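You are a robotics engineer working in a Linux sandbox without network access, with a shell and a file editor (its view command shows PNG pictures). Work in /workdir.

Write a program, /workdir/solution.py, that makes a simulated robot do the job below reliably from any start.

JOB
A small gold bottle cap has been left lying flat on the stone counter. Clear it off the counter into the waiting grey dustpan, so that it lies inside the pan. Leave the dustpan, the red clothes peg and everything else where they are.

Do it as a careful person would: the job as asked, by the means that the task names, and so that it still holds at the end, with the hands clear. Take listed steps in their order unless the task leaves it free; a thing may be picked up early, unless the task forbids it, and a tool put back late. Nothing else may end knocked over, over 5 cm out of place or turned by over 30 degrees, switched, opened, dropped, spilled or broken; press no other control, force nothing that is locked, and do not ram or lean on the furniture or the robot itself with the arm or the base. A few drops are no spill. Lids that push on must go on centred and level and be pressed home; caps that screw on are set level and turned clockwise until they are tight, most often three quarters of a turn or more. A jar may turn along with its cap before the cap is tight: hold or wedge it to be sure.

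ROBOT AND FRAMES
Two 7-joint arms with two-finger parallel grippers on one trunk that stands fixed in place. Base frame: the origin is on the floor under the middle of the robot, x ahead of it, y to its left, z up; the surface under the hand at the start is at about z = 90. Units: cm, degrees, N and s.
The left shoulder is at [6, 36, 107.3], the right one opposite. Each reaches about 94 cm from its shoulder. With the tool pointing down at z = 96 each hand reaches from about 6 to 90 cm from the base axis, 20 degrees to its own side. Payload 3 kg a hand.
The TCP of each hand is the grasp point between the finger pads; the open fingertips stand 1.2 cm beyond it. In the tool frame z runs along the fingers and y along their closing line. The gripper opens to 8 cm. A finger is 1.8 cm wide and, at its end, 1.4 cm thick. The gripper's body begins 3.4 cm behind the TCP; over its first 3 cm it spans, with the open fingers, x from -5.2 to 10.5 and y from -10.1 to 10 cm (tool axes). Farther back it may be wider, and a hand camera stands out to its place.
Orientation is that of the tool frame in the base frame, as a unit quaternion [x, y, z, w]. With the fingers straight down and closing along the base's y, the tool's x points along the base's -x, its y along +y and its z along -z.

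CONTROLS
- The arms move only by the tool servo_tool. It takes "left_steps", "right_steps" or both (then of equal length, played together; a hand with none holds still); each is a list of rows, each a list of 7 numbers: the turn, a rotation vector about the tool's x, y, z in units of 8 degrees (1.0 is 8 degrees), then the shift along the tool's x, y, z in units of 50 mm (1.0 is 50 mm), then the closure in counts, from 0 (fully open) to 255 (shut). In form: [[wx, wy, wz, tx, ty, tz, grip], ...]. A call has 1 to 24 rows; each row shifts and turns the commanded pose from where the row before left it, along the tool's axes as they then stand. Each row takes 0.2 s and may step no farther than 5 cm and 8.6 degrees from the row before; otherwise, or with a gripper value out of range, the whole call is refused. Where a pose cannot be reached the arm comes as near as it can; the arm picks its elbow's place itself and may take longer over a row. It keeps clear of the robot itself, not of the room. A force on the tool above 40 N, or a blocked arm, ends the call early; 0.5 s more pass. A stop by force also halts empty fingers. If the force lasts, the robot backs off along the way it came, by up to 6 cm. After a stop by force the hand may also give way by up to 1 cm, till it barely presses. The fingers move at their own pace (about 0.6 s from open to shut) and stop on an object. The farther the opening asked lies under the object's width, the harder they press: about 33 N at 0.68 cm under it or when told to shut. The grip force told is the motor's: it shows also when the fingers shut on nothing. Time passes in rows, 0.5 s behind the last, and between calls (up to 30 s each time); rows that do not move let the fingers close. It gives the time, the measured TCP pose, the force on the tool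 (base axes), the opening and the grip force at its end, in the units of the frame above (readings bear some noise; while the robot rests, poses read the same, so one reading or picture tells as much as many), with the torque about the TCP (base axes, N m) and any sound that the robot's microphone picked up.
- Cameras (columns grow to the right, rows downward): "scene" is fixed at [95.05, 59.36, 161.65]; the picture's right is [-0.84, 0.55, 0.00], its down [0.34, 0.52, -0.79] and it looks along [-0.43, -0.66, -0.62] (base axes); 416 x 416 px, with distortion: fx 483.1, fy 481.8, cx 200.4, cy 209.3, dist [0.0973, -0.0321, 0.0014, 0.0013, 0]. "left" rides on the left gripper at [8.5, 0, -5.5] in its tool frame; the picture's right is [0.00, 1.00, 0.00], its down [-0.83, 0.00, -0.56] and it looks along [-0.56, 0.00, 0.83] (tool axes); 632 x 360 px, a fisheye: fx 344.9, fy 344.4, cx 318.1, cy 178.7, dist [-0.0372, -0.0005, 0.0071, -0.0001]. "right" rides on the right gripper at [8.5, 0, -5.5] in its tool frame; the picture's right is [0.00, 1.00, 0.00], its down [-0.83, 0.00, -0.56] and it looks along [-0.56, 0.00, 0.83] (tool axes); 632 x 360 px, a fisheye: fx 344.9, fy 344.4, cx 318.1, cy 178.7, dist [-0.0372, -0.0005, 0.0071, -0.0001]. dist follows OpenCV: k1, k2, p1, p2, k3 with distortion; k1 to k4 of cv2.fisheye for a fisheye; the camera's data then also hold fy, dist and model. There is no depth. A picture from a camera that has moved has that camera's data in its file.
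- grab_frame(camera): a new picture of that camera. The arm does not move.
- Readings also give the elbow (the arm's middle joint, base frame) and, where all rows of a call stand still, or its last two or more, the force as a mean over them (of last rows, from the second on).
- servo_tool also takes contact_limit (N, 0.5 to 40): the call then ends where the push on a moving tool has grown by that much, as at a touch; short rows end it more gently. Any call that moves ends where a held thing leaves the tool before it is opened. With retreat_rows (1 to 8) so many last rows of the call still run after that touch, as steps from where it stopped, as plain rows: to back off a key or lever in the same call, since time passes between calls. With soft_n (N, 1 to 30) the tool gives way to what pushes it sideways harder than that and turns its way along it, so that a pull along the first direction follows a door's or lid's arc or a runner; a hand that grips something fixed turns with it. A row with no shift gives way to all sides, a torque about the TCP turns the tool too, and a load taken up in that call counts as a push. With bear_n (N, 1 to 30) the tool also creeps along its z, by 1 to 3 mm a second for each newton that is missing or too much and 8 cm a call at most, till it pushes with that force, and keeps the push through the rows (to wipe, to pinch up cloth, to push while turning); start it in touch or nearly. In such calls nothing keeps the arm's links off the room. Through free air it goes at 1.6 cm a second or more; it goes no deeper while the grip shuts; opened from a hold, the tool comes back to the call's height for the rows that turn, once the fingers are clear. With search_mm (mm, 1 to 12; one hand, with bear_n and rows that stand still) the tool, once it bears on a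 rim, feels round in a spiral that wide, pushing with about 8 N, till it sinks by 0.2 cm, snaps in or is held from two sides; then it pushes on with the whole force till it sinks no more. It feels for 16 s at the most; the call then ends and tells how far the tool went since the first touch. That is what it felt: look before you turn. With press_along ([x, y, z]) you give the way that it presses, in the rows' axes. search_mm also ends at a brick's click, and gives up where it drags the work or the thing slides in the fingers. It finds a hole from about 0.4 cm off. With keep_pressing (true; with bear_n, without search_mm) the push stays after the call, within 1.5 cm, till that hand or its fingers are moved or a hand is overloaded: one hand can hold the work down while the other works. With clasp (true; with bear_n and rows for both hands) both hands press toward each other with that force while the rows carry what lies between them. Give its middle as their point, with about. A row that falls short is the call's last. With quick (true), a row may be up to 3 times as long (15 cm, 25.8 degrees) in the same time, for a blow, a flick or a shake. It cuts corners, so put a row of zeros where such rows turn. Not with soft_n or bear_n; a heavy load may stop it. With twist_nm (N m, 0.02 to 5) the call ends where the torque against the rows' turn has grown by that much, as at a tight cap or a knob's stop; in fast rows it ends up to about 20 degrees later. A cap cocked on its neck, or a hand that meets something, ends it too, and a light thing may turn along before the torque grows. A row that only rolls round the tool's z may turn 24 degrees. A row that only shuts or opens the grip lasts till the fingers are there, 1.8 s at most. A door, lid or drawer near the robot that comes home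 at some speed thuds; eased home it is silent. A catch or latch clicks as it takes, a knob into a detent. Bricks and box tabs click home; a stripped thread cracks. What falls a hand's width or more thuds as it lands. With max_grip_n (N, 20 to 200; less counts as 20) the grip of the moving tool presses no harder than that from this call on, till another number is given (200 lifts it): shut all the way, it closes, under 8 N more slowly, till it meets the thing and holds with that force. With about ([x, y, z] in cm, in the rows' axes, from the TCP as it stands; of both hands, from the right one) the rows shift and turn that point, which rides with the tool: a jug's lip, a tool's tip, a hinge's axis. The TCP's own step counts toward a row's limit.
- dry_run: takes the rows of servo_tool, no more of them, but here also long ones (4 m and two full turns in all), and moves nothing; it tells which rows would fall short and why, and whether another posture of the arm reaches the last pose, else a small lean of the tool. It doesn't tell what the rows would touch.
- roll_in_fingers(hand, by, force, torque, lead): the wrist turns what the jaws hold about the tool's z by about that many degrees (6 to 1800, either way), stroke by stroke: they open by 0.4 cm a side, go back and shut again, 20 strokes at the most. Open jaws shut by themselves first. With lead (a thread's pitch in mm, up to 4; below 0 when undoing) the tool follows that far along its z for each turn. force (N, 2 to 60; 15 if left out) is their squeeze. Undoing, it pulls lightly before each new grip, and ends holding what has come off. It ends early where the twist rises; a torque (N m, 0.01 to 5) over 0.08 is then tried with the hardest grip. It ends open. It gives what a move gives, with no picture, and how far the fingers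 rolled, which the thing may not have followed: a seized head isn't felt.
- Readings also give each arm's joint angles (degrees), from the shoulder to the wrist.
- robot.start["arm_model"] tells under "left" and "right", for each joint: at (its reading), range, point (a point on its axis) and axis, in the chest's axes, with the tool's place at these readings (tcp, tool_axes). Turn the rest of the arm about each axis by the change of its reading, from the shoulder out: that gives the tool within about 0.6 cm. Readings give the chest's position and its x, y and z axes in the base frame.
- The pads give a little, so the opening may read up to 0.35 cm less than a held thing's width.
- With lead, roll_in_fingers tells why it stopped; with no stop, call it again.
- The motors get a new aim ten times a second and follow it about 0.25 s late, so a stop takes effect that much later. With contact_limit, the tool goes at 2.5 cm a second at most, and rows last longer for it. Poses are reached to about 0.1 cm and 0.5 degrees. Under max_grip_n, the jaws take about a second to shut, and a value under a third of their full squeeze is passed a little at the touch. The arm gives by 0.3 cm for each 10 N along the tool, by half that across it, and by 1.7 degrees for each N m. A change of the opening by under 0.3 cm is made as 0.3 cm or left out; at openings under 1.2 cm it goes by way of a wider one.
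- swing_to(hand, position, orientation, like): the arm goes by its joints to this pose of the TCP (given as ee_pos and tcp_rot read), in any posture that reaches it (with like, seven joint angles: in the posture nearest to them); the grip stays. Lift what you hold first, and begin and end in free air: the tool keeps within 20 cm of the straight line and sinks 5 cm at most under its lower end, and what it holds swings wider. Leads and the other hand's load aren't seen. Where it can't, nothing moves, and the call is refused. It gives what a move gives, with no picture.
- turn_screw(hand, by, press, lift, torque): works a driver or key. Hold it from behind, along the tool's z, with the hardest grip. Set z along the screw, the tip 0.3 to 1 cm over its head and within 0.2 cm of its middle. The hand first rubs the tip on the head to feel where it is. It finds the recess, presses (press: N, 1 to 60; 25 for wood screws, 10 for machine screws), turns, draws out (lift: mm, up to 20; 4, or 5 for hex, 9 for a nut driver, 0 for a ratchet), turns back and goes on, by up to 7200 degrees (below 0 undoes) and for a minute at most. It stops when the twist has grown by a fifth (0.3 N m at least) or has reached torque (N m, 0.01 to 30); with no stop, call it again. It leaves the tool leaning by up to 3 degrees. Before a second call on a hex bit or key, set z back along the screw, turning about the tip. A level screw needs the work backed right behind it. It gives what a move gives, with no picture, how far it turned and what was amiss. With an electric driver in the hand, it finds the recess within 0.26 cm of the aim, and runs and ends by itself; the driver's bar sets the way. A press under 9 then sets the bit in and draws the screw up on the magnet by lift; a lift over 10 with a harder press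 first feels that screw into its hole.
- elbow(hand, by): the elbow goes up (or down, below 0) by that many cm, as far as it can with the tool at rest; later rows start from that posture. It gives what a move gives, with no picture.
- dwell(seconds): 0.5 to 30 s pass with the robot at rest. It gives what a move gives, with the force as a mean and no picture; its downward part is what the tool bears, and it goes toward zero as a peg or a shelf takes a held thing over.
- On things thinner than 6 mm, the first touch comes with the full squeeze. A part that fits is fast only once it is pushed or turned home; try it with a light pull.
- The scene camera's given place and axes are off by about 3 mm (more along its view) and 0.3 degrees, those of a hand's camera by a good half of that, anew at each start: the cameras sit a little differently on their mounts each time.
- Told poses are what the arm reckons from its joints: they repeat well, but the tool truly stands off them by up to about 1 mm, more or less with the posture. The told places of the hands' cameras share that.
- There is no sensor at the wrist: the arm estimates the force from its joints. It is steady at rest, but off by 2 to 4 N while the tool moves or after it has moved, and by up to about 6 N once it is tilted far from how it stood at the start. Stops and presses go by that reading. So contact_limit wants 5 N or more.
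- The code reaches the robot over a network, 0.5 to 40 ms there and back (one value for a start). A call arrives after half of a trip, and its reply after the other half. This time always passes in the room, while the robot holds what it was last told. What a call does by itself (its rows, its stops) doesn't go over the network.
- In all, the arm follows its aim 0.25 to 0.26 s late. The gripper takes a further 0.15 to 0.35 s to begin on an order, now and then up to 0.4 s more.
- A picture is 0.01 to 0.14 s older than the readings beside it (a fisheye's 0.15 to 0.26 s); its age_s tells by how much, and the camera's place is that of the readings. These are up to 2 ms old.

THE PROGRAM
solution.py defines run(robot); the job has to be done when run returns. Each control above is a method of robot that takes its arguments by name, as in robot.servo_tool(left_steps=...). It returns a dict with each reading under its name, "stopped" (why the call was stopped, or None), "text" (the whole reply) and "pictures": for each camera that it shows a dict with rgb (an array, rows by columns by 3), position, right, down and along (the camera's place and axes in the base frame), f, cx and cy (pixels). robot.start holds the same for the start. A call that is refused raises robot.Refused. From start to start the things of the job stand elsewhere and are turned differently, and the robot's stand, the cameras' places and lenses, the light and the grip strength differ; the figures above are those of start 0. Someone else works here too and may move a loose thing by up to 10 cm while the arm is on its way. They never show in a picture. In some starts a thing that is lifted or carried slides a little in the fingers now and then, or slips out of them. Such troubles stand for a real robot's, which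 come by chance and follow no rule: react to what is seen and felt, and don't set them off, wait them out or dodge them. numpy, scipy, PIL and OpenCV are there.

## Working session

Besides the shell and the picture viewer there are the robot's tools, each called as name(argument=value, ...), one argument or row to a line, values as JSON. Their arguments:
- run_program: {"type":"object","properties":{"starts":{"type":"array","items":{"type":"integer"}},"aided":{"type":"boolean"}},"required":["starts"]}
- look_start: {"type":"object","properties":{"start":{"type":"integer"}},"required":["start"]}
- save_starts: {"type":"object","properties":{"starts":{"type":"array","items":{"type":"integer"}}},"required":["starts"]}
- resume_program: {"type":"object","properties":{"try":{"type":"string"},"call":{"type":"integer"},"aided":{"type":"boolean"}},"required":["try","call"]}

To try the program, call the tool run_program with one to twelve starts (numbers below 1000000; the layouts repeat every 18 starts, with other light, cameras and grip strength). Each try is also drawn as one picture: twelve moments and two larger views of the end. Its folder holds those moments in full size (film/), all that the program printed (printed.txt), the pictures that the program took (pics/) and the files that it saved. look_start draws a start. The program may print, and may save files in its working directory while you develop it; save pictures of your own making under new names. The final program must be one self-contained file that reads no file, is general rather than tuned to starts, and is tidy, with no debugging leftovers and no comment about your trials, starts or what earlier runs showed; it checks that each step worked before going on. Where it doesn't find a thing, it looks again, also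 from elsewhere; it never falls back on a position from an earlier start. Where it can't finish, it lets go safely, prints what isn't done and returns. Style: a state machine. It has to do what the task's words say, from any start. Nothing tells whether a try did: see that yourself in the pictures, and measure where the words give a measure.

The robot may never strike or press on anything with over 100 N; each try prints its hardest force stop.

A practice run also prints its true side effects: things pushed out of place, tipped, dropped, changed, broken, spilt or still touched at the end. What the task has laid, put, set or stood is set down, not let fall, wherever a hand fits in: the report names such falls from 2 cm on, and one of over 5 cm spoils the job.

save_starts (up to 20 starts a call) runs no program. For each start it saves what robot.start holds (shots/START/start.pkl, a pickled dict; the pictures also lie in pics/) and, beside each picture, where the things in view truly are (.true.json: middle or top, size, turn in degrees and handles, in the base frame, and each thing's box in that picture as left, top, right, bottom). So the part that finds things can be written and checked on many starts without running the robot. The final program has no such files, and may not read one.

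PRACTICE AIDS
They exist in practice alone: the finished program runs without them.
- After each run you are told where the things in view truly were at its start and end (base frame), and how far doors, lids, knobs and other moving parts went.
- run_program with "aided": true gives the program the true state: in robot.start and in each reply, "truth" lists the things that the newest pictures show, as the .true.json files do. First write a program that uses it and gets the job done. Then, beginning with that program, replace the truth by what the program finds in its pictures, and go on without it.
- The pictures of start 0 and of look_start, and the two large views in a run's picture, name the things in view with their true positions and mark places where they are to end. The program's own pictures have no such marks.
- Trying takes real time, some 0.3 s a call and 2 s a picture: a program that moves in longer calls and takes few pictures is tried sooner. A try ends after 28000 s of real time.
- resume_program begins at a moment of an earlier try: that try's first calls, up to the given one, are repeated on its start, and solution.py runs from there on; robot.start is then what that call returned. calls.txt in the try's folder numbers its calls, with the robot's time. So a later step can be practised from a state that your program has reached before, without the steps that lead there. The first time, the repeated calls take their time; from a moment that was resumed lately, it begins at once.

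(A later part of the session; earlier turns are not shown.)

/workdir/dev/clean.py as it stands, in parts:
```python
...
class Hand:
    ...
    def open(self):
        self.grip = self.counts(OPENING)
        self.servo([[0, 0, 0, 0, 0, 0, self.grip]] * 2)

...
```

```bash
cd /workdir; cat dev/clean.py
```

```text
"""Picks a gold bottle cap off the counter and sets it down inside a dustpan.

Lengths are in cm, angles in degrees, forces in N; places are in the base frame unless said otherwise.
"""
from collections import namedtuple
from itertools import product

import cv2
import numpy as np
from scipy.ndimage import map_coordinates, maximum_filter
from scipy.spatial.transform import Rotation

COUNTER_Z = 90.0
WORK_AREA = np.array([[12.0, -62.0], [116.0, 62.0]])
MAP_CELL = 0.25

CAP_RADIUS, CAP_HEIGHT = 1.6, 0.6
PEG_HEIGHT = 1.1

# The pan's frame: u runs from the handle to the lip, v across it, heights count from the counter.
PAN_HANDLE_END, PAN_BACK, PAN_KNEE, PAN_LIP, PAN_FRONT = -17.2, -4.1, 1.2, 12.6, 17.1
PAN_HALF_WIDTH = 12.0
PAN_FLOOR, PAN_LIP_TOP, PAN_WALL_TOP, PAN_HANDLE_TOP = 0.4, 0.75, 5.2, 6.4
PAN_MIDDLE = (PAN_BACK + PAN_LIP) / 2
PAN_DOUBT = 2.5  # two sightings of a pan that has not moved can differ by this much

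# The arm and the gripper. A box is (lowest x, highest x, half span in y, farthest z) in the tool frame.
SIDES = {"left": 1, "right": -1}
SHOULDER = np.array([6.0, 36.0, 107.3])
WRIST_BACK, WRIST_ASIDE = 20.7, 8.8
WRIST_RANGE = (22.0, 70.3)
TWIST_RANGE = (-100, 190)
FULL_OPENING, OPENING = 8.0, 4.8
FINGER_TIP, FINGER_HALF_WIDTH, FINGER_HALF_SPAN = 1.2, 0.9, OPENING / 2 + 1.4
TOOL_BOXES = ((-5.2, 10.5, 10.1, -4.6),
              (-1.5, 1.5, 10.1, -3.4),
              (-1.2, 1.2, FINGER_HALF_SPAN + 2.1, -0.5),
              (-FINGER_HALF_WIDTH, FINGER_HALF_WIDTH, FINGER_HALF_SPAN, FINGER_TIP))
GRIP_FORCE, TOUCH_FORCE, BEARING_FORCE = 20, 6, 7

# Heights of the TCP. At TRAVEL_Z the wrist passes under the wall cupboard; at CARRY_Z the cap clears the pan.
TRAVEL_Z = COUNTER_Z + 23
AIM_Z = COUNTER_Z + 14
CARRY_Z = COUNTER_Z + PAN_HANDLE_TOP + 3.2
APPROACH = 2.6

# Places (x, y, yaw) for the left hand; the right hand's are their mirror images.
PARKING = (30, 45, 0)
LOOKOUTS = ((34, 10, 0), (54, 14, 0), (36, 8, -90), (68, 14, -20), (60, 8, -150), (44, 30, -60))

MAX_STEPS = 140
MAX_GRASPS = 16


# ---------------------------------------------------------------- cameras

def project(pic, points):
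    """The pixels of points; NaN where the camera does not look."""
    offset = np.asarray(points, float) - pic["position"]
    x, y, z = (offset @ np.asarray(pic[axis]) for axis in ("right", "down", "along"))
    k = pic["dist"]
    radius = np.hypot(x, y) + 1e-9
    angle = np.arctan2(radius, z)
    if pic["model"] == "fisheye":
        a2 = angle ** 2
        scale = angle * (1 + a2 * (k[0] + a2 * (k[1] + a2 * (k[2] + a2 * k[3])))) / radius
        a, b, in_front = x * scale, y * scale, angle < 1.3
    else:
        x, y = x / np.maximum(z, 1e-3), y / np.maximum(z, 1e-3)
        r2 = x * x + y * y
        scale = 1 + r2 * (k[0] + r2 * (k[1] + r2 * k[4]))
        a = x * scale + 2 * k[2] * x * y + k[3] * (r2 + 2 * x * x)
        b = y * scale + k[2] * (r2 + 2 * y * y) + 2 * k[3] * x * y
        in_front = angle < 0.85
    pixels = np.stack([pic["f"] * a + pic["cx"], pic["fy"] * b + pic["cy"]], -1)
    return np.where(in_front[..., None], pixels, np.nan)


def back_project(pic, pixels, z):
    """The x and y at which the pixels' rays meet the level z; NaN for rays that miss it."""
    pixels = np.asarray(pixels, float).reshape(-1, 1, 2)
    matrix = np.array([[pic["f"], 0, pic["cx"]], [0, pic["fy"], pic["cy"]], [0, 0, 1]], float)
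    undistort = cv2.fisheye.undistortPoints if pic["model"] == "fisheye" else cv2.undistortPoints
    flat = undistort(pixels, matrix, np.asarray(pic["dist"], float)).reshape(-1, 2)
    rays = flat @ np.array([pic["right"], pic["down"]]) + pic["along"]
    fall = np.where(rays[:, 2:] < -0.05, rays[:, 2:], np.nan)
    return pic["position"][:2] + rays[:, :2] * (z - pic["position"][2]) / fall


def colour_masks(pic):
    """The picture's golden pixels and its coloured pixels, with the stone taken as grey."""
    rgb = cv2.GaussianBlur(pic["rgb"].astype(np.float32), (0, 0), 0.7) + 4
    pixels = rgb.reshape(-1, 3)
    rgb /= np.median(pixels / pixels.mean(1, keepdims=True), axis=0)
    r, g, b = np.moveaxis(rgb, -1, 0)
    golden = ((np.minimum(r, g) - b) / np.maximum(r, g) > 0.17) & (g > 0.62 * r)
    return golden, np.ptp(rgb, axis=2) / rgb.max(2) > 0.25


def outline_mask(pic, points):
    """The pixels that the convex hull of the points covers."""
    pixels = project(pic, points)
    mask = np.zeros(pic["rgb"].shape[:2], np.uint8)
    cv2.fillConvexPoly(mask, cv2.convexHull(pixels[np.isfinite(pixels[:, 0])].astype(np.int32)), 1)
    return mask > 0


# ---------------------------------------------------------------- seeing the cap

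Sighting = namedtuple("Sighting", "xy misfit")


def find_caps(pic, surface_z=COUNTER_Z):
    """Lone golden discs of the cap's size that lie on something grey, the likeliest first."""
    golden, coloured = colour_masks(pic)
    size = np.array(golden.shape[::-1])
    level = surface_z + CAP_HEIGHT / 2
    turn = np.linspace(0, 2 * np.pi, 32, endpoint=False)
    circle = np.stack([np.cos(turn), np.sin(turn), 0 * turn], -1)
    found = []
    for contour in cv2.findContours(golden.astype(np.uint8), cv2.RETR_EXTERNAL, cv2.CHAIN_APPROX_NONE)[0]:
        hull = cv2.convexHull(contour).reshape(-1, 2)
        if cv2.contourArea(hull) < 10 or hull.min() < 1 or (hull >= size - 1).any():
            continue
        outline = back_project(pic, hull, level).astype(np.float32)
        if not ((outline > WORK_AREA[0]) & (outline < WORK_AREA[1])).all():
            continue
        m = cv2.moments(outline)
        xy = np.array([m["m10"], m["m01"]]) / m["m00"]
        spread = np.array([[m["mu20"], m["mu11"]], [m["mu11"], m["mu02"]]]) / m["m00"]
        short, long = 2 * np.sqrt(np.abs(np.linalg.eigvalsh(spread)))
        if not (0.6 < short / CAP_RADIUS < 1.35 and 0.7 < long / CAP_RADIUS < 1.7 and long < 1.9 * short):
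            continue
        ring = project(pic, np.vstack([[*xy, level] + circle * (long + gap) for gap in (1, 2, 3)]))
        columns, rows = ring[((ring >= 0) & (ring < size)).all(1)].astype(int).T
        if len(rows) > 30 and golden[rows, columns].mean() < 0.08 and coloured[rows, columns].mean() < 0.35:
            found.append(Sighting(xy, abs(short / CAP_RADIUS - 1) + (1 - short / long)))
    return sorted(found, key=lambda sighting: sighting.misfit)


def neighbours(pic, cap):
    """Points on top of coloured things, such as the peg, that lie round the cap."""
    pixels = np.argwhere(colour_masks(pic)[1][::2, ::2])[:, ::-1] * 2
    if not len(pixels):
        return np.empty((0, 3))
    xy = back_project(pic, pixels, COUNTER_Z + PEG_HEIGHT / 2)
    distance = np.linalg.norm(xy - cap, axis=1)
    xy = np.unique(np.round(xy[(distance > CAP_RADIUS + 0.7) & (distance < 12)] * 3) / 3, axis=0)
    return np.column_stack([xy, np.full(len(xy), COUNTER_Z + PEG_HEIGHT)])


# ---------------------------------------------------------------- seeing the pan

Surface = namedtuple("Surface", "z normal")
COUNTER = Surface(COUNTER_Z, np.array([0, 0, 1.0]))


def side_wall_top(u):
    return np.interp(u, [PAN_KNEE, PAN_FRONT], [PAN_WALL_TOP, 0.2])


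class Pan(namedtuple("Pan", "x y yaw")):
    """Where the dustpan stands."""

    def to_base(self, local):
        return Rotation.from_euler("z", self.yaw, degrees=True).apply(local) + [self.x, self.y, COUNTER_Z]

    def to_local(self, points):
        offset = np.asarray(points, float) - [self.x, self.y, COUNTER_Z]
        return Rotation.from_euler("z", -self.yaw, degrees=True).apply(offset)

    def middle(self):
        return self.to_base([PAN_MIDDLE, 0, PAN_FLOOR])

    def distance(self, other):
        """How far the pan's parts lie, on average, from where they lie in another placement."""
        return np.linalg.norm(self.crest() - other.crest(), axis=1).mean()

    def holds(self, xy):
        """Whether a cap at xy lies wholly on the pan's floor."""
        u, v, _ = self.to_local([*xy, COUNTER_Z])
        return PAN_BACK < u < PAN_LIP - CAP_RADIUS and abs(v) < PAN_HALF_WIDTH

    def surface(self, xy):
        """What a cap at xy rests on: the pan's floor, its lip or the counter."""
        u, v, _ = self.to_local([*xy, COUNTER_Z])
        if u < PAN_BACK or abs(v) > PAN_HALF_WIDTH:
            return COUNTER
        profile = [PAN_LIP - CAP_RADIUS, PAN_LIP, PAN_FRONT + 0.3], [PAN_FLOOR, PAN_LIP_TOP, 0]
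        inward, height, outward = np.interp([u - 1, u, u + 1], *profile)
        normal = self.to_base([inward - outward, 0, 2]) - self.to_base([0, 0, 0])
        return Surface(COUNTER_Z + height, normal / np.linalg.norm(normal))

    def shelters(self, points):
        """Which points lie behind the pan, where its wall and handle keep the gripper from the counter."""
        u, v, _ = self.to_local(points).T
        return (u > PAN_HANDLE_END - 3) & (u < PAN_BACK + 1) & (np.abs(v) < PAN_HALF_WIDTH + 2)

    def crest(self):
        """Points along the tops of the walls and of the handle."""
        w = PAN_HALF_WIDTH
        points = [(u, v, side_wall_top(u)) for u in np.linspace(PAN_BACK, PAN_FRONT - 2, 21) for v in (-w, w)]
        points += [(u, v, PAN_WALL_TOP) for u in (PAN_BACK, PAN_BACK + 1.4) for v in np.linspace(-w, w, 25)]
        points += [(u, v, PAN_HANDLE_TOP) for u in np.linspace(PAN_HANDLE_END, PAN_BACK, 14) for v in (-1.3, 1.3)]
        return self.to_base(points)


class TopView:
    """A picture's log brightness, laid out on the counter as seen from above; NaN where nothing is seen."""

    def __init__(self, pic):
        self.eye = np.asarray(pic["position"], float)
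        x, y = np.meshgrid(*(np.arange(low, high, MAP_CELL) for low, high in WORK_AREA.T), indexing="ij")
        pixels = np.nan_to_num(project(pic, np.stack([x, y, 0 * x + COUNTER_Z], -1)), nan=-9).astype(np.float32)
        grey = np.log(cv2.GaussianBlur(pic["rgb"].mean(2).astype(np.float32), (0, 0), 0.7) + 8)
        if "hidden" in pic:
            grey[pic["hidden"]] = np.nan
        shade = cv2.remap(grey, pixels[..., 0], pixels[..., 1], cv2.INTER_LINEAR, borderValue=np.nan)
        self.shade = cv2.GaussianBlur(shade, (5, 5), 0.8)

    def flatten(self, points):
        """Where points above the counter appear on it."""
        stretch = (self.eye[2] - COUNTER_Z) / (self.eye[2] - points[..., 2:])
        return self.eye[:2] + (points[..., :2] - self.eye[:2]) * stretch

    def sample(self, xy):
        cells = np.moveaxis((xy - WORK_AREA[0]) / MAP_CELL, -1, 0)
        return map_coordinates(self.shade, cells, order=1, cval=np.nan)


def lip_guesses(view):
    """Pans whose lip would be a dark bar of the lip's size that shows in the view, both ways round."""
    shade = view.shade[::2, ::2]
    side = int(np.hypot(*shade.shape))
    middle = (np.array(shade.shape) - 1) / 2
    peaks = []
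    for yaw in range(0, 180, 4):
        c, s = np.cos(np.radians(yaw)), np.sin(np.radians(yaw))
        axes = np.array([[c, -s], [s, c]])
        origin = middle - axes @ [side / 2, side / 2]
        warp = np.column_stack([axes[::-1, ::-1], origin[::-1]])
        turned = cv2.warpAffine(shade, warp, (side, side), flags=cv2.WARP_INVERSE_MAP | cv2.INTER_NEAREST,
                                borderValue=np.nan)
        ahead = np.roll(turned, -6, 0) - np.roll(turned, -3, 0)
        behind = np.roll(turned, 6, 0) - np.roll(turned, 3, 0)
        bar = np.nan_to_num(np.clip(np.minimum(ahead, behind) / 0.4, -0.5, 1))
        beyond = cv2.blur(bar, (7, 3))
        score = cv2.blur(bar, (45, 3)) - 0.2 * (np.roll(beyond, 29, 1) + np.roll(beyond, -29, 1))
        for at in np.argwhere((score > 0.3) & (score == maximum_filter(score, 15))):
            peaks.append((score[tuple(at)], WORK_AREA[0] + 2 * MAP_CELL * (origin + axes @ at), yaw))
    kept = []
    for _, xy, yaw in sorted(peaks, key=lambda peak: -peak[0]):
        if len(kept) < 12 and all(np.linalg.norm(xy - other) > 4 for other, _ in kept):
            kept.append((xy, yaw))
    reach = (PAN_LIP + PAN_FRONT) / 2
    return [Pan(xy[0] - reach * np.cos(np.radians(a)), xy[1] - reach * np.sin(np.radians(a)), a)
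            for xy, yaw in kept for a in (yaw, yaw - 180)]


def pan_shade(view, pan, inner, outer):
    """The brightness on a grid across the pan, from u = inner to u = outer."""
    u, v = np.meshgrid(np.arange(inner, outer, 0.5), np.arange(-8.5, 8.6, 0.5), indexing="ij")
    points = pan.to_base(np.column_stack([u.ravel(), v.ravel(), np.full(u.size, PAN_FLOOR)]))
    return view.sample(view.flatten(points)).reshape(u.shape)


def floor_is_smooth(view, pan):
    """Whether the pan's floor shows plain plastic rather than speckled stone."""
    shade = pan_shade(view, pan, PAN_KNEE + 0.8, PAN_LIP - 1)
    grain = np.abs(shade[4:] + shade[:-4] - 2 * shade[2:-2])
    grain = grain[np.isfinite(grain)]
    return grain.size > 100 and np.median(grain) < 0.03


def lip_is_even(view, pan):
    """Whether the lip shows as one even strip rather than as several thin dark things."""
    shade = pan_shade(view, pan, PAN_LIP + 1.2, PAN_FRONT - 1)
    shade = shade[np.isfinite(shade)]
    return shade.size == 0 or np.ptp(np.percentile(shade, [25, 75])) < 0.32


Edges = namedtuple("Edges", "points normals lengths names")


def pan_edges(view, pan):
    """Points, in the pan's frame, on the lip's edges and on the side rims that stand against the stone.

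    Each has the direction toward its brighter side, the length that it stands for and the name of its edge.
    """
    eye_u, eye_v, _ = pan.to_local(view.eye)
    w = PAN_HALF_WIDTH
    inner = PAN_LIP_TOP if eye_u > PAN_LIP else PAN_FLOOR
    lines = [("front", (PAN_FRONT, -w, 0.1), (PAN_FRONT, w, 0.1)),
             ("inner", (PAN_LIP, w - 1.5, inner), (PAN_LIP, 1.5 - w, inner))]
    for side in (1, -1):
        v = side * w
        lip_end = (PAN_LIP, v, side_wall_top(PAN_LIP) if side * eye_v > w else PAN_LIP_TOP)
        flank = [("end", (PAN_FRONT, v, 0.2), lip_end)]
        if side * eye_v < w + 5:
            knee = (PAN_KNEE, v, PAN_WALL_TOP)
            flank += [("side", (PAN_LIP, v, side_wall_top(PAN_LIP)), knee),
                      ("side", knee, (PAN_BACK, v, PAN_WALL_TOP))]
        lines += [(name, *ends[::side]) for name, *ends in flank]
    rows = []
    for name, start, end in lines:
        along = np.diff(view.flatten(pan.to_base([start, end])), axis=0)[0]
        normal = np.array([along[1], -along[0]]) / np.linalg.norm(along)
        length = np.linalg.norm(np.subtract(end, start))
        count = int(length / (0.3 if name == "end" else 0.7))
        rows += [(point, normal, length / count, name) for point in np.linspace(start, end, 2 * count + 1)[1::2]]
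    return Edges(*map(np.array, zip(*rows)))


def edge_steps(view, pans, edges, gap):
    """The step in brightness across each edge point, for each row (x, y, yaw) of pans."""
    c, s = np.cos(np.radians(pans[:, 2:])), np.sin(np.radians(pans[:, 2:]))
    u, v, h = edges.points.T
    points = np.stack([pans[:, :1] + c * u - s * v, pans[:, 1:2] + s * u + c * v, 0 * c + COUNTER_Z + h], -1)
< truncated lines 320-561 >
...t.tolist(), self.grip]] * count

    def rise(self, distance):
        self.servo(self.vertical_rows(distance, 0.5))

    def feel_down(self, expected_z):
        """Sinks gently until something is touched; gives how far above expected_z, or None without a touch.

        The force reading drifts in motion, so an early touch counts only when it is felt twice.
        """
        early = np.inf
        for attempt in range(4):
            if attempt:
                self.rise(0.4)
            free = max(self.position()[2] - expected_z - 0.4, 0)
            rows = self.vertical_rows(-free, max(0.2, free / 10.5)) + self.vertical_rows(-1.1, 0.09)
            if not self.servo(rows, contact_limit=TOUCH_FORCE):
                return None
            last, early = early, self.position()[2] - expected_z
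            if early < 0.25 or abs(last - early) < 0.12:
                break
        return early

    def open(self):
        self.grip = self.counts(OPENING)
        self.servo([[0, 0, 0, 0, 0, 0, self.grip]] * 2)

    def pinch(self):
        """Shuts the fingers lightly while they bear on the surface; True unless they ride up the cap's skirt."""
        height = self.position()[2]
        self.grip = 255
        self.servo([[0, 0, 0, 0, 0, 0, self.grip]] * 2, max_grip_n=GRIP_FORCE, bear_n=BEARING_FORCE)
        return self.position()[2] < height + 0.08

    def with_fingers_marked(self, pic):
        """This hand's picture, with a mask of what the fingers and a held cap hide."""
        profile = ((-0.1, 1.3), (1.5, 1.3), (-0.1, -3.0), (1.6, 0.0), (3.6, -1.9), (3.6, -3.0))
        solids = [[(x, sign * (self.opening() / 2 + y), z) for x in (-1.0, 1.0) for y, z in profile]
                  for sign in (-1, 1)]
        if self.holds_cap():
            solids.append([(1.85 * np.cos(a), 1.7 * np.sin(a), z) for a in np.arange(0, 6.28, 0.3) for z in (0.5, 1.3)])
        masks = [outline_mask(pic, self.position() + self.rotation().apply(solid)) for solid in solids]
        return {**pic, "hidden": np.any(masks, axis=0)}

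    def look(self):
        return self.with_fingers_marked(self.robot.grab_frame(camera=self.side)["pictures"][self.side])

    def station(self, x, y, yaw):
        """The pose at a place that is given for the left hand."""
        return Pose(x, SIDES[self.side] * y, TRAVEL_Z, SIDES[self.side] * yaw, 0)

    def travel(self, goal):
        """Rises clear of the things on the counter, then goes to a pose above them."""
        if self.position()[2] < CARRY_Z - 0.5:
            self.move_to_height(CARRY_Z)
        self.move(goal, step=3.0 if self.holds_cap() else 4.0)

    def park(self):
        parking = self.station(*PARKING)
        if np.linalg.norm(self.position() - parking.position()) > 2:
            self.travel(parking)

    def viewpoint(self, xy, back):
        """A pose from which the camera looks outward onto a place that lies about back ahead of the TCP."""
        yaw = bearing(self.side, xy)
        distance = np.clip(np.linalg.norm(xy[:2] - shoulder(self.side)[:2]) - back, 36, 72)
        x, y = shoulder(self.side)[:2] + distance * np.array([np.cos(np.radians(yaw)), np.sin(np.radians(yaw))])
        return Pose(x, y, TRAVEL_Z, yaw, 0)


# ---------------------------------------------------------------- the job

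class Job:
    """The state machine: each state is a method that returns the next state, or None at the end."""

    def __init__(self, robot):
        self.robot = robot
        self.hands = {side: Hand(robot, side) for side in SIDES}
        self.hand = self.hands["right"]
        self.cap = self.pan = self.grasping = self.placing = None
        self.pan_just_found = False
        self.vacated = []
        self.grasps = self.misses = 0
        self.done = False
        self.trouble = "it took too many tries"

    def run(self):
        state = self.begin
        for _ in range(MAX_STEPS):
            try:
                state = state()
            except (Stopped, self.robot.Refused) as stop:
                print(f"{state.__name__} was cut short: {stop}")
                state = self.recover
            if state is None:
                break
        if self.done:
            print("Done: the cap lies in the dustpan.")
        else:
            self.give_up()

    def give_up(self):
        try:
            if self.hand.holds_cap():
                self.put_back()
            self.hand.move_to_height(TRAVEL_Z)
        except (Stopped, self.robot.Refused) as stop:
            print(f"The hand could not be cleared away: {stop}")
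        print(f"Not done: the cap was not seen to lie in the dustpan, because {self.trouble}.")

    # ---- helpers

    def use(self, side):
        """Makes one hand the working hand and parks the other."""
        for hand in self.hands.values():
            if hand.side != side:
                hand.park()
        self.hand = self.hands[side]

    def scene_picture(self):
        return self.robot.grab_frame(camera="scene")["pictures"]["scene"]

    def spot_cap(self, *pics):
        """Takes the cap's place from the first picture that shows it.

        At a place where a close look found no cap, only a hand camera's clear sighting counts.
        """
        for pic in pics:
            for sighting in find_caps(pic):
                doubted = any(np.linalg.norm(sighting.xy - xy) < 3 for xy in self.vacated)
                if not doubted or (sighting.misfit < 0.25 and "hidden" in pic):
                    self.cap = sighting.xy
                    return True
        return False

    def spot_pan(self, *pics):
        """Takes the pan's place from the first picture that shows it.

        The scene camera is the less exact, so it overrules an earlier sighting only if the pan has moved.
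        """
        for pic in pics:
            pan = find_pan(pic, self.pan)
            if pan:
                if "hidden" in pic or self.pan is None or pan.distance(self.pan) > PAN_DOUBT:
                    self.pan = pan
                return True
        return False

    def cap_offset(self):
        """How far a close look shows the cap from where it was thought to be; None if it is not near there."""
        offsets = [sighting.xy - self.cap for sighting in find_caps(self.hand.look(), self.pan.surface(self.cap).z)]
        return next((offset for offset in offsets if np.linalg.norm(offset) < 1.3), None)

    def tour(self, sides):
        """Gives pictures from one lookout after another, the first a step back from where the hand is."""
        lookouts = [(self.hand.side, self.hand.viewpoint(self.hand.position(), back=12))]
        lookouts += [(side, self.hands[side].station(*place)) for side in sides for place in LOOKOUTS]
        for side, lookout in lookouts:
            self.use(side)
            if self.hand.can_follow(lookout):
                self.hand.travel(lookout)
                yield self.hand.look(), self.scene_picture()

    def first_feasible(self, plans):
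        """The first of the plans that the working hand can follow."""
        return next((plan for plan in plans[:30] if self.hand.can_follow(plan.hover, plan.pose)), None)

    def choose_placing(self):
        """Plans how the working hand is to set the cap into the pan; False if it cannot."""
        self.placing = self.first_feasible(plan_placings(self.hand.side, self.pan, self.hand.pose().yaw))
        if self.placing is None:
            self.trouble = "the dustpan is out of reach"
        return self.placing is not None

    def set_cap_down(self, pose):
        """Lowers the cap to a pose and lets go once it touches; False if the touch came far too high or never."""
        self.hand.move(pose.at(pose.z + APPROACH), step=1.5)
        early = self.hand.feel_down(pose.z)
        landed = early is not None and early < 1.5
        if landed:
            self.hand.rise(0.2)
            self.hand.open()
        self.hand.move_to_height(CARRY_Z, step=2.0)
        return landed

    # ---- states

    def begin(self):
        """Takes in the first pictures and brings both hands down to where they can move freely."""
        pics = self.robot.start["pictures"]
        pics = [pics["scene"]] + [hand.with_fingers_marked(pics[side]) for side, hand in self.hands.items()]
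        found = [self.spot_cap(*pics), self.spot_pan(*pics)]
        for hand in self.hands.values():
            hand.move_to_height(TRAVEL_Z)
        return self.choose_hand if all(found) else self.search

    def search(self):
        """Looks for the cap and the pan afresh: from here, then from one lookout after another."""
        self.hand.move_to_height(TRAVEL_Z)
        pics = self.hand.look(), self.scene_picture()
        cap_seen, pan_seen = self.spot_cap(*pics), self.spot_pan(*pics)
        lookouts = self.tour(sorted(SIDES, key=lambda side: side != self.hand.side))
        while not (cap_seen and pan_seen):
            pics = next(lookouts, None)
            if pics is None:
                self.trouble = f"the {'dustpan' if cap_seen else 'cap'} was not found"
                return None
            cap_seen, pan_seen = self.spot_cap(*pics) or cap_seen, self.spot_pan(*pics) or pan_seen
        return self.check if self.pan.holds(self.cap) else self.choose_hand

    def choose_hand(self):
        """Picks the hand that reaches both the cap and the pan more easily."""
        options = []
        for side in SIDES:
            grasps = plan_grasps(side, self.cap, self.pan.surface(self.cap), self.pan.crest())
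            placings = plan_placings(side, self.pan)
            if grasps and placings:
                options.append((grasps[0].cost + placings[0].cost + (side != self.hand.side), side, grasps, placings))
        for _, side, grasps, placings in sorted(options, key=lambda option: option[0]):
            self.use(side)
            self.placing = self.first_feasible(placings)
            if self.placing and self.first_feasible(grasps):
                return self.aim
        self.trouble = "neither hand can both take the cap and reach into the dustpan"
        return None

    def aim(self):
        """Looks at the cap and what lies round it from close by, and plans the grasp."""
        hand, expected = self.hand, self.cap
        hand.travel(hand.viewpoint(expected, back=0).at(AIM_Z))
        pic = hand.look()
        if not self.spot_cap(pic):
            self.vacated.append(expected)
            return self.search
        if not self.spot_pan(pic):
            self.spot_pan(self.scene_picture())
        if self.pan.holds(self.cap):
            return self.check
        if np.linalg.norm(self.cap - expected) > 3:
            return self.choose_hand
        obstacles = np.vstack([self.pan.crest(), neighbours(pic, self.cap)])
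        yaw = self.placing.pose.yaw + (0, 40, -40, 80, -80)[self.misses % 5]
        grasps = plan_grasps(hand.side, self.cap, self.pan.surface(self.cap), obstacles, yaw)
        self.grasping = self.first_feasible(grasps)
        if self.grasping is None:
            self.trouble = "there is no room for the fingers round the cap"
            return None
        return self.grasp

    def grasp(self):
        """Comes down round the cap, feels for the surface, pinches the cap's rim and lifts it."""
        hand, pose = self.hand, self.grasping.pose
        self.grasps += 1
        if self.grasps > MAX_GRASPS:
            self.trouble = "the fingers could not take it or keep hold of it"
            return None
        hand.grip = hand.counts(OPENING)
        hand.move(self.grasping.hover)
        hand.move(pose.at(pose.z + APPROACH), step=2.0)
        offset = self.cap_offset()
        if offset is None:
            return self.aim
        self.cap = self.cap + offset
        hand.move(Pose(*(pose + np.array([*offset, APPROACH / 2, 0, 0]))))
        early = hand.feel_down(pose.z)
        offset = self.cap_offset()
        if early is not None and early < 0.5 and offset is not None:
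            seated = hand.pinch()
            if hand.holds_cap() and (seated or self.misses > 2):
                hand.move_to_height(CARRY_Z, step=1.5)
                return self.carry
            hand.open()
        self.misses += 1
        return self.aim

    def carry(self):
        """Brings the cap over the pan and makes sure that the pan is still there."""
        hand, expected = self.hand, self.pan
        trusted, self.pan_just_found = self.pan_just_found, False
        if not hand.holds_cap():
            return self.recover
        if not self.choose_placing():
            return self.put_back
        routes = plan_routes(self.pan, hand.pose(), self.placing.hover)
        for pose in next((route for route in routes if hand.can_follow(*route)), [self.placing.hover]):
            hand.travel(pose)
        if not (self.spot_pan(hand.look()) or trusted or self.spot_pan(self.scene_picture())):
            return self.find_pan_again
        self.pan_just_found = self.pan.distance(expected) > PAN_DOUBT
        return self.carry if self.pan_just_found else self.place

    def find_pan_again(self):
        """Looks for the pan from higher up, with the cap in hand."""
        hand = self.hand
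        hand.travel(hand.viewpoint(self.pan.middle(), back=8))
        self.pan_just_found = (self.spot_pan(hand.look(), self.scene_picture())
                               or any(self.spot_pan(*pics) for pics in self.tour([hand.side])))
        if self.pan_just_found:
            return self.carry
        self.trouble = "the dustpan was not found"
        return None

    def place(self):
        """Sets the cap down on the pan's floor."""
        if not self.hand.holds_cap():
            return self.recover
        if not self.choose_placing():
            return self.put_back
        return self.check if self.set_cap_down(self.placing.pose) else self.carry

    def check(self):
        """Draws the hand back and sees whether the cap lies in the pan."""
        self.hand.travel(self.hand.viewpoint(self.pan.middle(), back=8))
        pic = self.hand.look()
        if not (self.spot_cap(pic) and self.spot_pan(pic)):
            pics = pic, self.scene_picture()
            if not (self.spot_cap(*pics) and self.spot_pan(*pics)):
                return self.search
        self.done = self.pan.holds(self.cap)
        return None if self.done else self.choose_hand

    def put_back(self):
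        """Sets the cap down where it was taken from."""
        self.hand.travel(self.grasping.hover)
        return self.search if self.set_cap_down(self.grasping.pose) else None

    def recover(self):
        """After a slip or a stop: goes on if the cap is still held, else opens the hand and looks for it."""
        hand = self.hand
        hand.readings = self.robot.dwell(seconds=1.0)
        if hand.holds_cap():
            hand.move_to_height(CARRY_Z)
            return self.carry
        hand.open()
        return self.search


def run(robot):
    Job(robot).run()
```

```bash
cd /workdir; cat dev/trace.txt; cat dev/sum.py; ls dev runs
```

```text
# ---- development trace
def _trace():
    np.set_printoptions(precision=2, suppress=True)
    def wrap(name):
        f = getattr(Job, name)
        def g(self):
            n = f(self)
            h = self.hand
            uv = self.pan.to_local([*self.cap, 90])[:2] if self.pan and self.cap is not None else None
            print(f"[{h.readings['time']:.1f}] {name} -> {n.__name__ if n else None} {h.side[0]} at={np.array(h.pose()).round(1)} o={h.opening()} cap={self.cap} uv={uv} pan={np.array(self.pan) if self.pan else None}")
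            return n
        g.__name__ = name
        setattr(Job, name, g)
    for n in STATES.split():
        if hasattr(Job, n): wrap(n)
    fd = Hand.feel_down
    def feel(self, z):
        e = fd(self, z); print("    touch early", e if e is None else round(e, 2)); return e
    Hand.feel_down = feel
    pi = Hand.pinch
    def pinch(self):
        z = self.position()[2]; r = pi(self); print("    pinch", r, round(self.position()[2] - z, 2), self.opening(), self.readings[self.side + "_grasp_force"]); return r
    Hand.pinch = pinch
    co = Job.cap_offset
    def offset(self):
        r = co(self); print("    offset", r); return r
    Job.cap_offset = offset
    sv = Hand.servo
    def servo(self, rows, **k):
        try:
            r = sv(self, rows, **k)
        except Stopped:
            print("    stop at", self.readings["time"], self.position(), self.opening()); raise
        if r and "changed by as much" not in self.readings["stopped"]: print("    HARD:", self.readings["stopped"], self.position())
        return r
    Hand.servo = servo
STATES = "begin search choose_hand aim grasp drag carry find_pan_again place check put_back recover"
_trace()
import sys,glob,re
for d in sorted(glob.glob(f'/workdir/runs/{sys.argv[1]}_*'),key=lambda d:int(d.split('start')[1])):
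    t=open(d+'/printed.txt').read()
    st=re.findall(r'\] (\w+) -> ',t)
    print(d.split('/')[-1],' '.join(st),'| cut:',len(re.findall('cut short',t)),'| HARD' if 'HARD' in t else '',t.strip().split('\n')[-1][:60])
dev:
an.py
cab.py
cab2.py
capcrops.py
clean.py
clean_v1.py
common.py
dbg.py
dbg2.py
dbg3.py
eval2.py
eval3.py
eval4.py
evalpan.py
evalvis.py
feat.py
gmap.py
layouts.py
mos.py
probe_body.txt
probe_fall.txt
probe_grip.txt
probe_grip2.txt
rect.py
sum.py
trace.txt
vis.py

runs:
002_start1
006_start0
006_start2
006_start3
006_start4
006_start5
006_start6
007_start0
008_start0
009_start0
009_start2
009_start3
009_start4
009_start5
009_start6
010_start4
011_start5
012_start5
013_start5
014_start0
014_start1
014_start10
014_start2
014_start3
014_start6
014_start7
014_start8
014_start9
```

```bash
cd /workdir; sed -n 312,570p dev/clean.py
```

```text
def edge_steps(view, pans, edges, gap):
    """The step in brightness across each edge point, for each row (x, y, yaw) of pans."""
    c, s = np.cos(np.radians(pans[:, 2:])), np.sin(np.radians(pans[:, 2:]))
    u, v, h = edges.points.T
    points = np.stack([pans[:, :1] + c * u - s * v, pans[:, 1:2] + s * u + c * v, 0 * c + COUNTER_Z + h], -1)
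    xy = view.flatten(points)
    return view.sample(xy + gap * edges.normals) - view.sample(xy - gap * edges.normals)


def fit_pan(view, pan):
    """Slides and turns the pan's model onto the edges near a guess."""
    grid = np.array(list(product(range(-4, 5), repeat=3)))
    for step, gap in ((0.8, 0.8), (0.5, 0.6), (0.2, 0.4), (0.07, 0.3)):
        lip = pan.to_base([PAN_LIP, 0, 0])[:2] + grid[:, :2] * step
        yaw = pan.yaw + grid[:, 2] * step * 2.5
        pans = np.column_stack([lip[:, 0] - PAN_LIP * np.cos(np.radians(yaw)),
                                lip[:, 1] - PAN_LIP * np.sin(np.radians(yaw)), yaw])
        scores = np.nansum(np.tanh(edge_steps(view, pans, pan_edges(view, pan), gap) / 0.5), axis=1)
        pan = Pan(*pans[np.argmax(scores - 1e-3 * np.abs(grid).sum(1))])
    return pan


def pan_support(view, pan, expected):
    """How strongly the edges bear the pan out; 0 if they deny it or do not pin it down.

    Less of the pan has to show where it is expected than elsewhere.
    """
    edges = pan_edges(view, pan)
    steps = edge_steps(view, np.array([pan]), edges, 0.4)[0]
    clear_step = np.where(edges.names == "side", 0.15, 0.35)
    agreement = np.nan_to_num(np.clip(steps / clear_step, -1, 1))
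    seen, agreed = ({name: (share * edges.lengths)[edges.names == name].sum() for name in set(edges.names) | {"side"}}
                    for share in (np.isfinite(steps), agreement))
    lip_fits = all(agreed[name] > 0.75 * seen[name] - 1 for name in ("front", "inner"))
    least_lip, least_end, least_side = (7, 1.2, 6) if expected else (9, 2.5, 10)
    pinned_along = agreed["inner"] > least_lip and (expected or agreed["front"] > least_lip)
    pinned_across = (agreed["end"] > max(least_end, 0.5 * seen["end"])
                     or agreed["side"] > max(least_side, 0.6 * seen["side"]))
    if lip_fits and pinned_along and pinned_across and floor_is_smooth(view, pan):
        return max(np.nansum(np.tanh(steps / 0.5) * edges.lengths), 0)
    return 0


def find_pan(pic, last_seen=None):
    """The pan in a picture, or None."""
    view = TopView(pic)
    if last_seen is not None:
        pan = fit_pan(view, last_seen)
        if pan.distance(last_seen) < PAN_DOUBT and pan_support(view, pan, expected=True):
            return pan
    pans = [fit_pan(view, guess) for guess in lip_guesses(view) if floor_is_smooth(view, guess)]
    support = {pan: pan_support(view, pan, expected=False) for pan in pans if lip_is_even(view, pan)}
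    return max(filter(support.get, support), key=support.get, default=None)


# ---------------------------------------------------------------- planning

class Pose(namedtuple("Pose", "x y z yaw lean")):
    """A pose of the TCP. At yaw 0 the camera looks along +x; lean tips the fingers the way that it looks."""

    def position(self):
        return np.array(self[:3], float)

    def rotation(self):
        return Rotation.from_euler("ZY", [self.yaw, 180 - self.lean], degrees=True)

    def at(self, z):
        return self._replace(z=z)


Plan = namedtuple("Plan", "pose hover cost")


def shoulder(side):
    return SHOULDER * [1, SIDES[side], 1]


def bearing(side, xy):
    """The direction from a shoulder to a place."""
    dx, dy = np.subtract(xy[:2], shoulder(side)[:2])
    return np.degrees(np.arctan2(dy, dx))


def wrist_distance(side, tcps, fingers):
    """How far from its shoulder the wrist is, with the TCP at tcps and the fingers pointing as given."""
    offset = tcps - WRIST_BACK * fingers - shoulder(side)
    along = offset @ fingers
    across = np.linalg.norm(offset - along[:, None] * fingers, axis=1)
    return np.hypot(along, across - WRIST_ASIDE)


def clearance(tcps, rotation, obstacles):
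    """The least distance between the gripper and the obstacle points, for each place of the TCP."""
    x, y, z = np.moveaxis(rotation.inv().apply(obstacles) - rotation.inv().apply(tcps)[:, None], -1, 0)
    gaps = []
    for low, high, span, end in TOOL_BOXES:
        excess = np.array([np.maximum(low - x, x - high), np.abs(y) - span, z - end])
        gaps.append((np.linalg.norm(np.maximum(excess, 0), axis=0) + np.minimum(excess.max(0), 0)).min(1))
    return np.min(gaps, axis=0)


def plan_poses(side, spots, spot_costs, normal, obstacles, leans, half_width, favoured_yaw, hover_shift):
    """Poses that set the fingertips flat on one of the spots, in reach and clear of obstacles, the best first.

    Each is approached from a hover at CARRY_Z that lies hover_shift aside.
    """
    heading = bearing(side, spots.mean(0))
    favoured_yaw = heading if favoured_yaw is None else favoured_yaw
    plans = []
    for twist, lean in product(range(TWIST_RANGE[0], TWIST_RANGE[1] + 1, 3), leans):
        yaw = heading - SIDES[side] * twist
        rotation = Pose(0, 0, 0, yaw, lean).rotation()
        fingers = rotation.apply([0, 0, 1])
        pitch, roll, _ = np.abs(rotation.inv().apply(normal))
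        tcps = spots - FINGER_TIP * fingers + [0, 0, half_width * pitch + FINGER_HALF_SPAN * roll]
        hovers = (tcps + hover_shift) * [1, 1, 0] + [0, 0, CARRY_Z]
        low, high = wrist_distance(side, tcps, fingers), wrist_distance(side, hovers, fingers)
        usable = np.flatnonzero((low > WRIST_RANGE[0]) & (np.maximum(low, high) < WRIST_RANGE[1]))
        if not len(usable):
            continue
        gap = clearance(tcps[usable], rotation, obstacles)
        strain = np.maximum(low - WRIST_RANGE[1] + 4, 0) + np.maximum(WRIST_RANGE[0] + 6 - low, 0)
        crowding = 12 * np.maximum(0.5 - gap, 0) + 2.5 * np.maximum(1.8 - gap, 0) + 0.3 * np.maximum(4 - gap, 0)
        costs = (spot_costs + 0.3 * strain)[usable] + np.where(gap > -0.3, crowding, np.inf)
        best = usable[np.argmin(costs)]
        cost = costs.min() + 25 * (pitch + 3 * roll) + 0.006 * abs(yaw - favoured_yaw)
        if np.isfinite(cost):
            plans.append(Plan(Pose(*tcps[best], yaw, lean), Pose(*hovers[best], yaw, lean), cost))
    return sorted(plans, key=lambda plan: plan.cost)


def plan_grasps(side, cap, surface, obstacles, favoured_yaw=None):
    """Ways to stand the fingertips beside the cap, a little off its middle where it is hemmed in."""
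    obstacles = np.array(obstacles)
    nearest = min(obstacles[:, :2] - cap, key=np.linalg.norm)
    # Nothing can stand inside the cap's rim, whatever the pictures make it seem.
    obstacles[:, :2] += nearest * max(CAP_RADIUS / np.linalg.norm(nearest) - 1, 0)
    offsets = np.array(list(product((-0.3, 0, 0.3), (-0.3, 0, 0.3), (0,))))
    return plan_poses(side, offsets + [*cap, surface.z], 4 * np.linalg.norm(offsets, axis=1), surface.normal,
                      obstacles, (0, -9, 9), FINGER_HALF_WIDTH, favoured_yaw, np.zeros(3))


def plan_placings(side, pan, favoured_yaw=None):
    """Ways to set the cap down near the middle of the pan's floor, from a hover that has the lip in view."""
    local = np.array([(PAN_MIDDLE + du, v, PAN_FLOOR) for du in range(-4, 6) for v in range(-8, 9)])
    off_middle = np.hypot(local[:, 0] - PAN_MIDDLE, 0.7 * local[:, 1])
    toward_lip = pan.to_base([3, 0, 0]) - pan.to_base([0, 0, 0])
    return plan_poses(side, pan.to_base(local), 0.7 * off_middle, COUNTER.normal, pan.crest(), (0, -12, 12, -24),
                      CAP_RADIUS, favoured_yaw, toward_lip)


def plan_routes(pan, start, end):
    """Ways to carry the cap, the best first: short, and not over places from which it could not be retrieved."""
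    def cost(route):
        corners = np.array([start, *route])[:, :3]
        return sum(np.linalg.norm(b - a) * (1 + 6 * pan.shelters(np.linspace(a, b, 40)).mean())
                   for a, b in zip(corners, corners[1:]))

    halfway = Pose(*np.mean([start, end], axis=0))
    bends = pan.to_base(list(product((-12, -7, -2, 3), (-19, -15, 15, 19), (0,))))
    return sorted([[end]] + [[halfway._replace(x=x, y=y), end] for x, y, _ in bends], key=cost)


# ---------------------------------------------------------------- the hands

class Stopped(Exception):
    """A move did not end where it should."""


class Hand:
    """One arm with its gripper and its camera."""

    def __init__(self, robot, side):
        self.robot, self.side = robot, side
        self.readings = robot.start
        self.grip = self.counts(self.opening())

    @staticmethod
    def counts(opening):
        return int(np.clip(round(255 * (1 - opening / FULL_OPENING)), 0, 255))

    def opening(self):
        return self.readings[self.side + "_opening"]

    def position(self):
        return np.array(self.readings[self.side + "_ee_pos"], float)

    def rotation(self):
        return Rotation.from_quat(self.readings[self.side + "_tcp_rot"])

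    def pose(self):
        """The measured pose, with the yaw counted the way round that the wrist can turn."""
        axes, position = self.rotation().as_matrix(), self.position()
        yaw = np.degrees(np.arctan2(-axes[0, 1], axes[1, 1]))
        middle = bearing(self.side, position) - SIDES[self.side] * np.mean(TWIST_RANGE)
        lean = np.degrees(np.arctan2(-axes[2, 0], -axes[2, 2]))
        return Pose(*position, middle + (yaw - middle + 180) % 360 - 180, lean)

    def holds_cap(self):
        return self.grip == 255 and abs(self.opening() - 2 * CAP_RADIUS) < 0.5

    def servo(self, rows, **options):
        """Plays rows; True if they ended at a touch that was asked for. Any other stop raises Stopped."""
        self.readings = self.robot.servo_tool(**{self.side + "_steps": rows}, **options)
        stop = self.readings["stopped"]
        if stop and ("contact_limit" not in options or "left the tool" in stop):
            raise Stopped(stop)
        return bool(stop)

    def rows_through(self, poses):
        position, rotation, rows = self.position(), self.rotation(), []
        for pose in poses:
            turn = (rotation.inv() * pose.rotation()).as_rotvec(degrees=True) / 8
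            shift = rotation.inv().apply(pose.position() - position) / 5
            rows.append([*turn.tolist(), *shift.tolist(), self.grip])
            position, rotation = pose.position(), pose.rotation()
        return rows

    def can_follow(self, *poses):
        """Whether the arm can go through the poses in straight lines."""
        corners = [self.pose(), *poses]
        path = [Pose(*row) for a, b in zip(corners, corners[1:]) for row in np.linspace(a, b, 5)[1:]]
        reply = self.robot.dry_run(**{self.side + "_steps": self.rows_through(path)})
        return "fall short" not in reply["text"]

    def move(self, goal, step=4.0):
        """Goes to a pose in a straight line, by at most step a row, easing in and out."""
        start, change = np.array(self.pose()), np.subtract(goal, self.pose())
        strides = max(np.linalg.norm(change[:3]) / step, np.linalg.norm(change[3:]) / 7.5, 1)
        calls = int(np.ceil(strides / 22))
        count = int(np.ceil(strides / calls)) + 2
        pace = np.minimum(np.minimum(np.arange(count) + 1, count - np.arange(count)), 3)
        for call in range(calls):
            shares = (call + np.cumsum(pace) / pace.sum()) / calls
            self.servo(self.rows_through([Pose(*(start + share * change)) for share in shares]))
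        miss = np.subtract(goal, self.pose())
        if np.linalg.norm(miss[:3]) > 0.6 or np.linalg.norm(miss[3:]) > 3:
            raise Stopped(f"the {self.side} hand fell short")

    def move_to_height(self, z, step=3.0):
        if abs(self.position()[2] - z) > 0.5:
            self.move(self.pose().at(z), step)

    def vertical_rows(self, distance, step):
        count = int(np.ceil(abs(distance) / step))
        shift = self.rotation().inv().apply([0, 0, distance / max(count, 1)]) / 5
        return [[0, 0, 0, *shift.tolist(), self.grip]] * count

    def rise(self, distance):
        self.servo(self.vertical_rows(distance, 0.5))

    def feel_down(self, expected_z):
        """Sinks gently until something is touched; gives how far above expected_z, or None without a touch.

        The force reading drifts in motion, so an early touch counts only when it is felt twice.
        """
        early = np.inf
```

```bash
cd /workdir; cat dev/clean.py dev/trace.txt > solution.py; python3 -c "import ast;ast.parse(open('solution.py').read())"; wc -l solution.py
```

```text
938 solution.py
```

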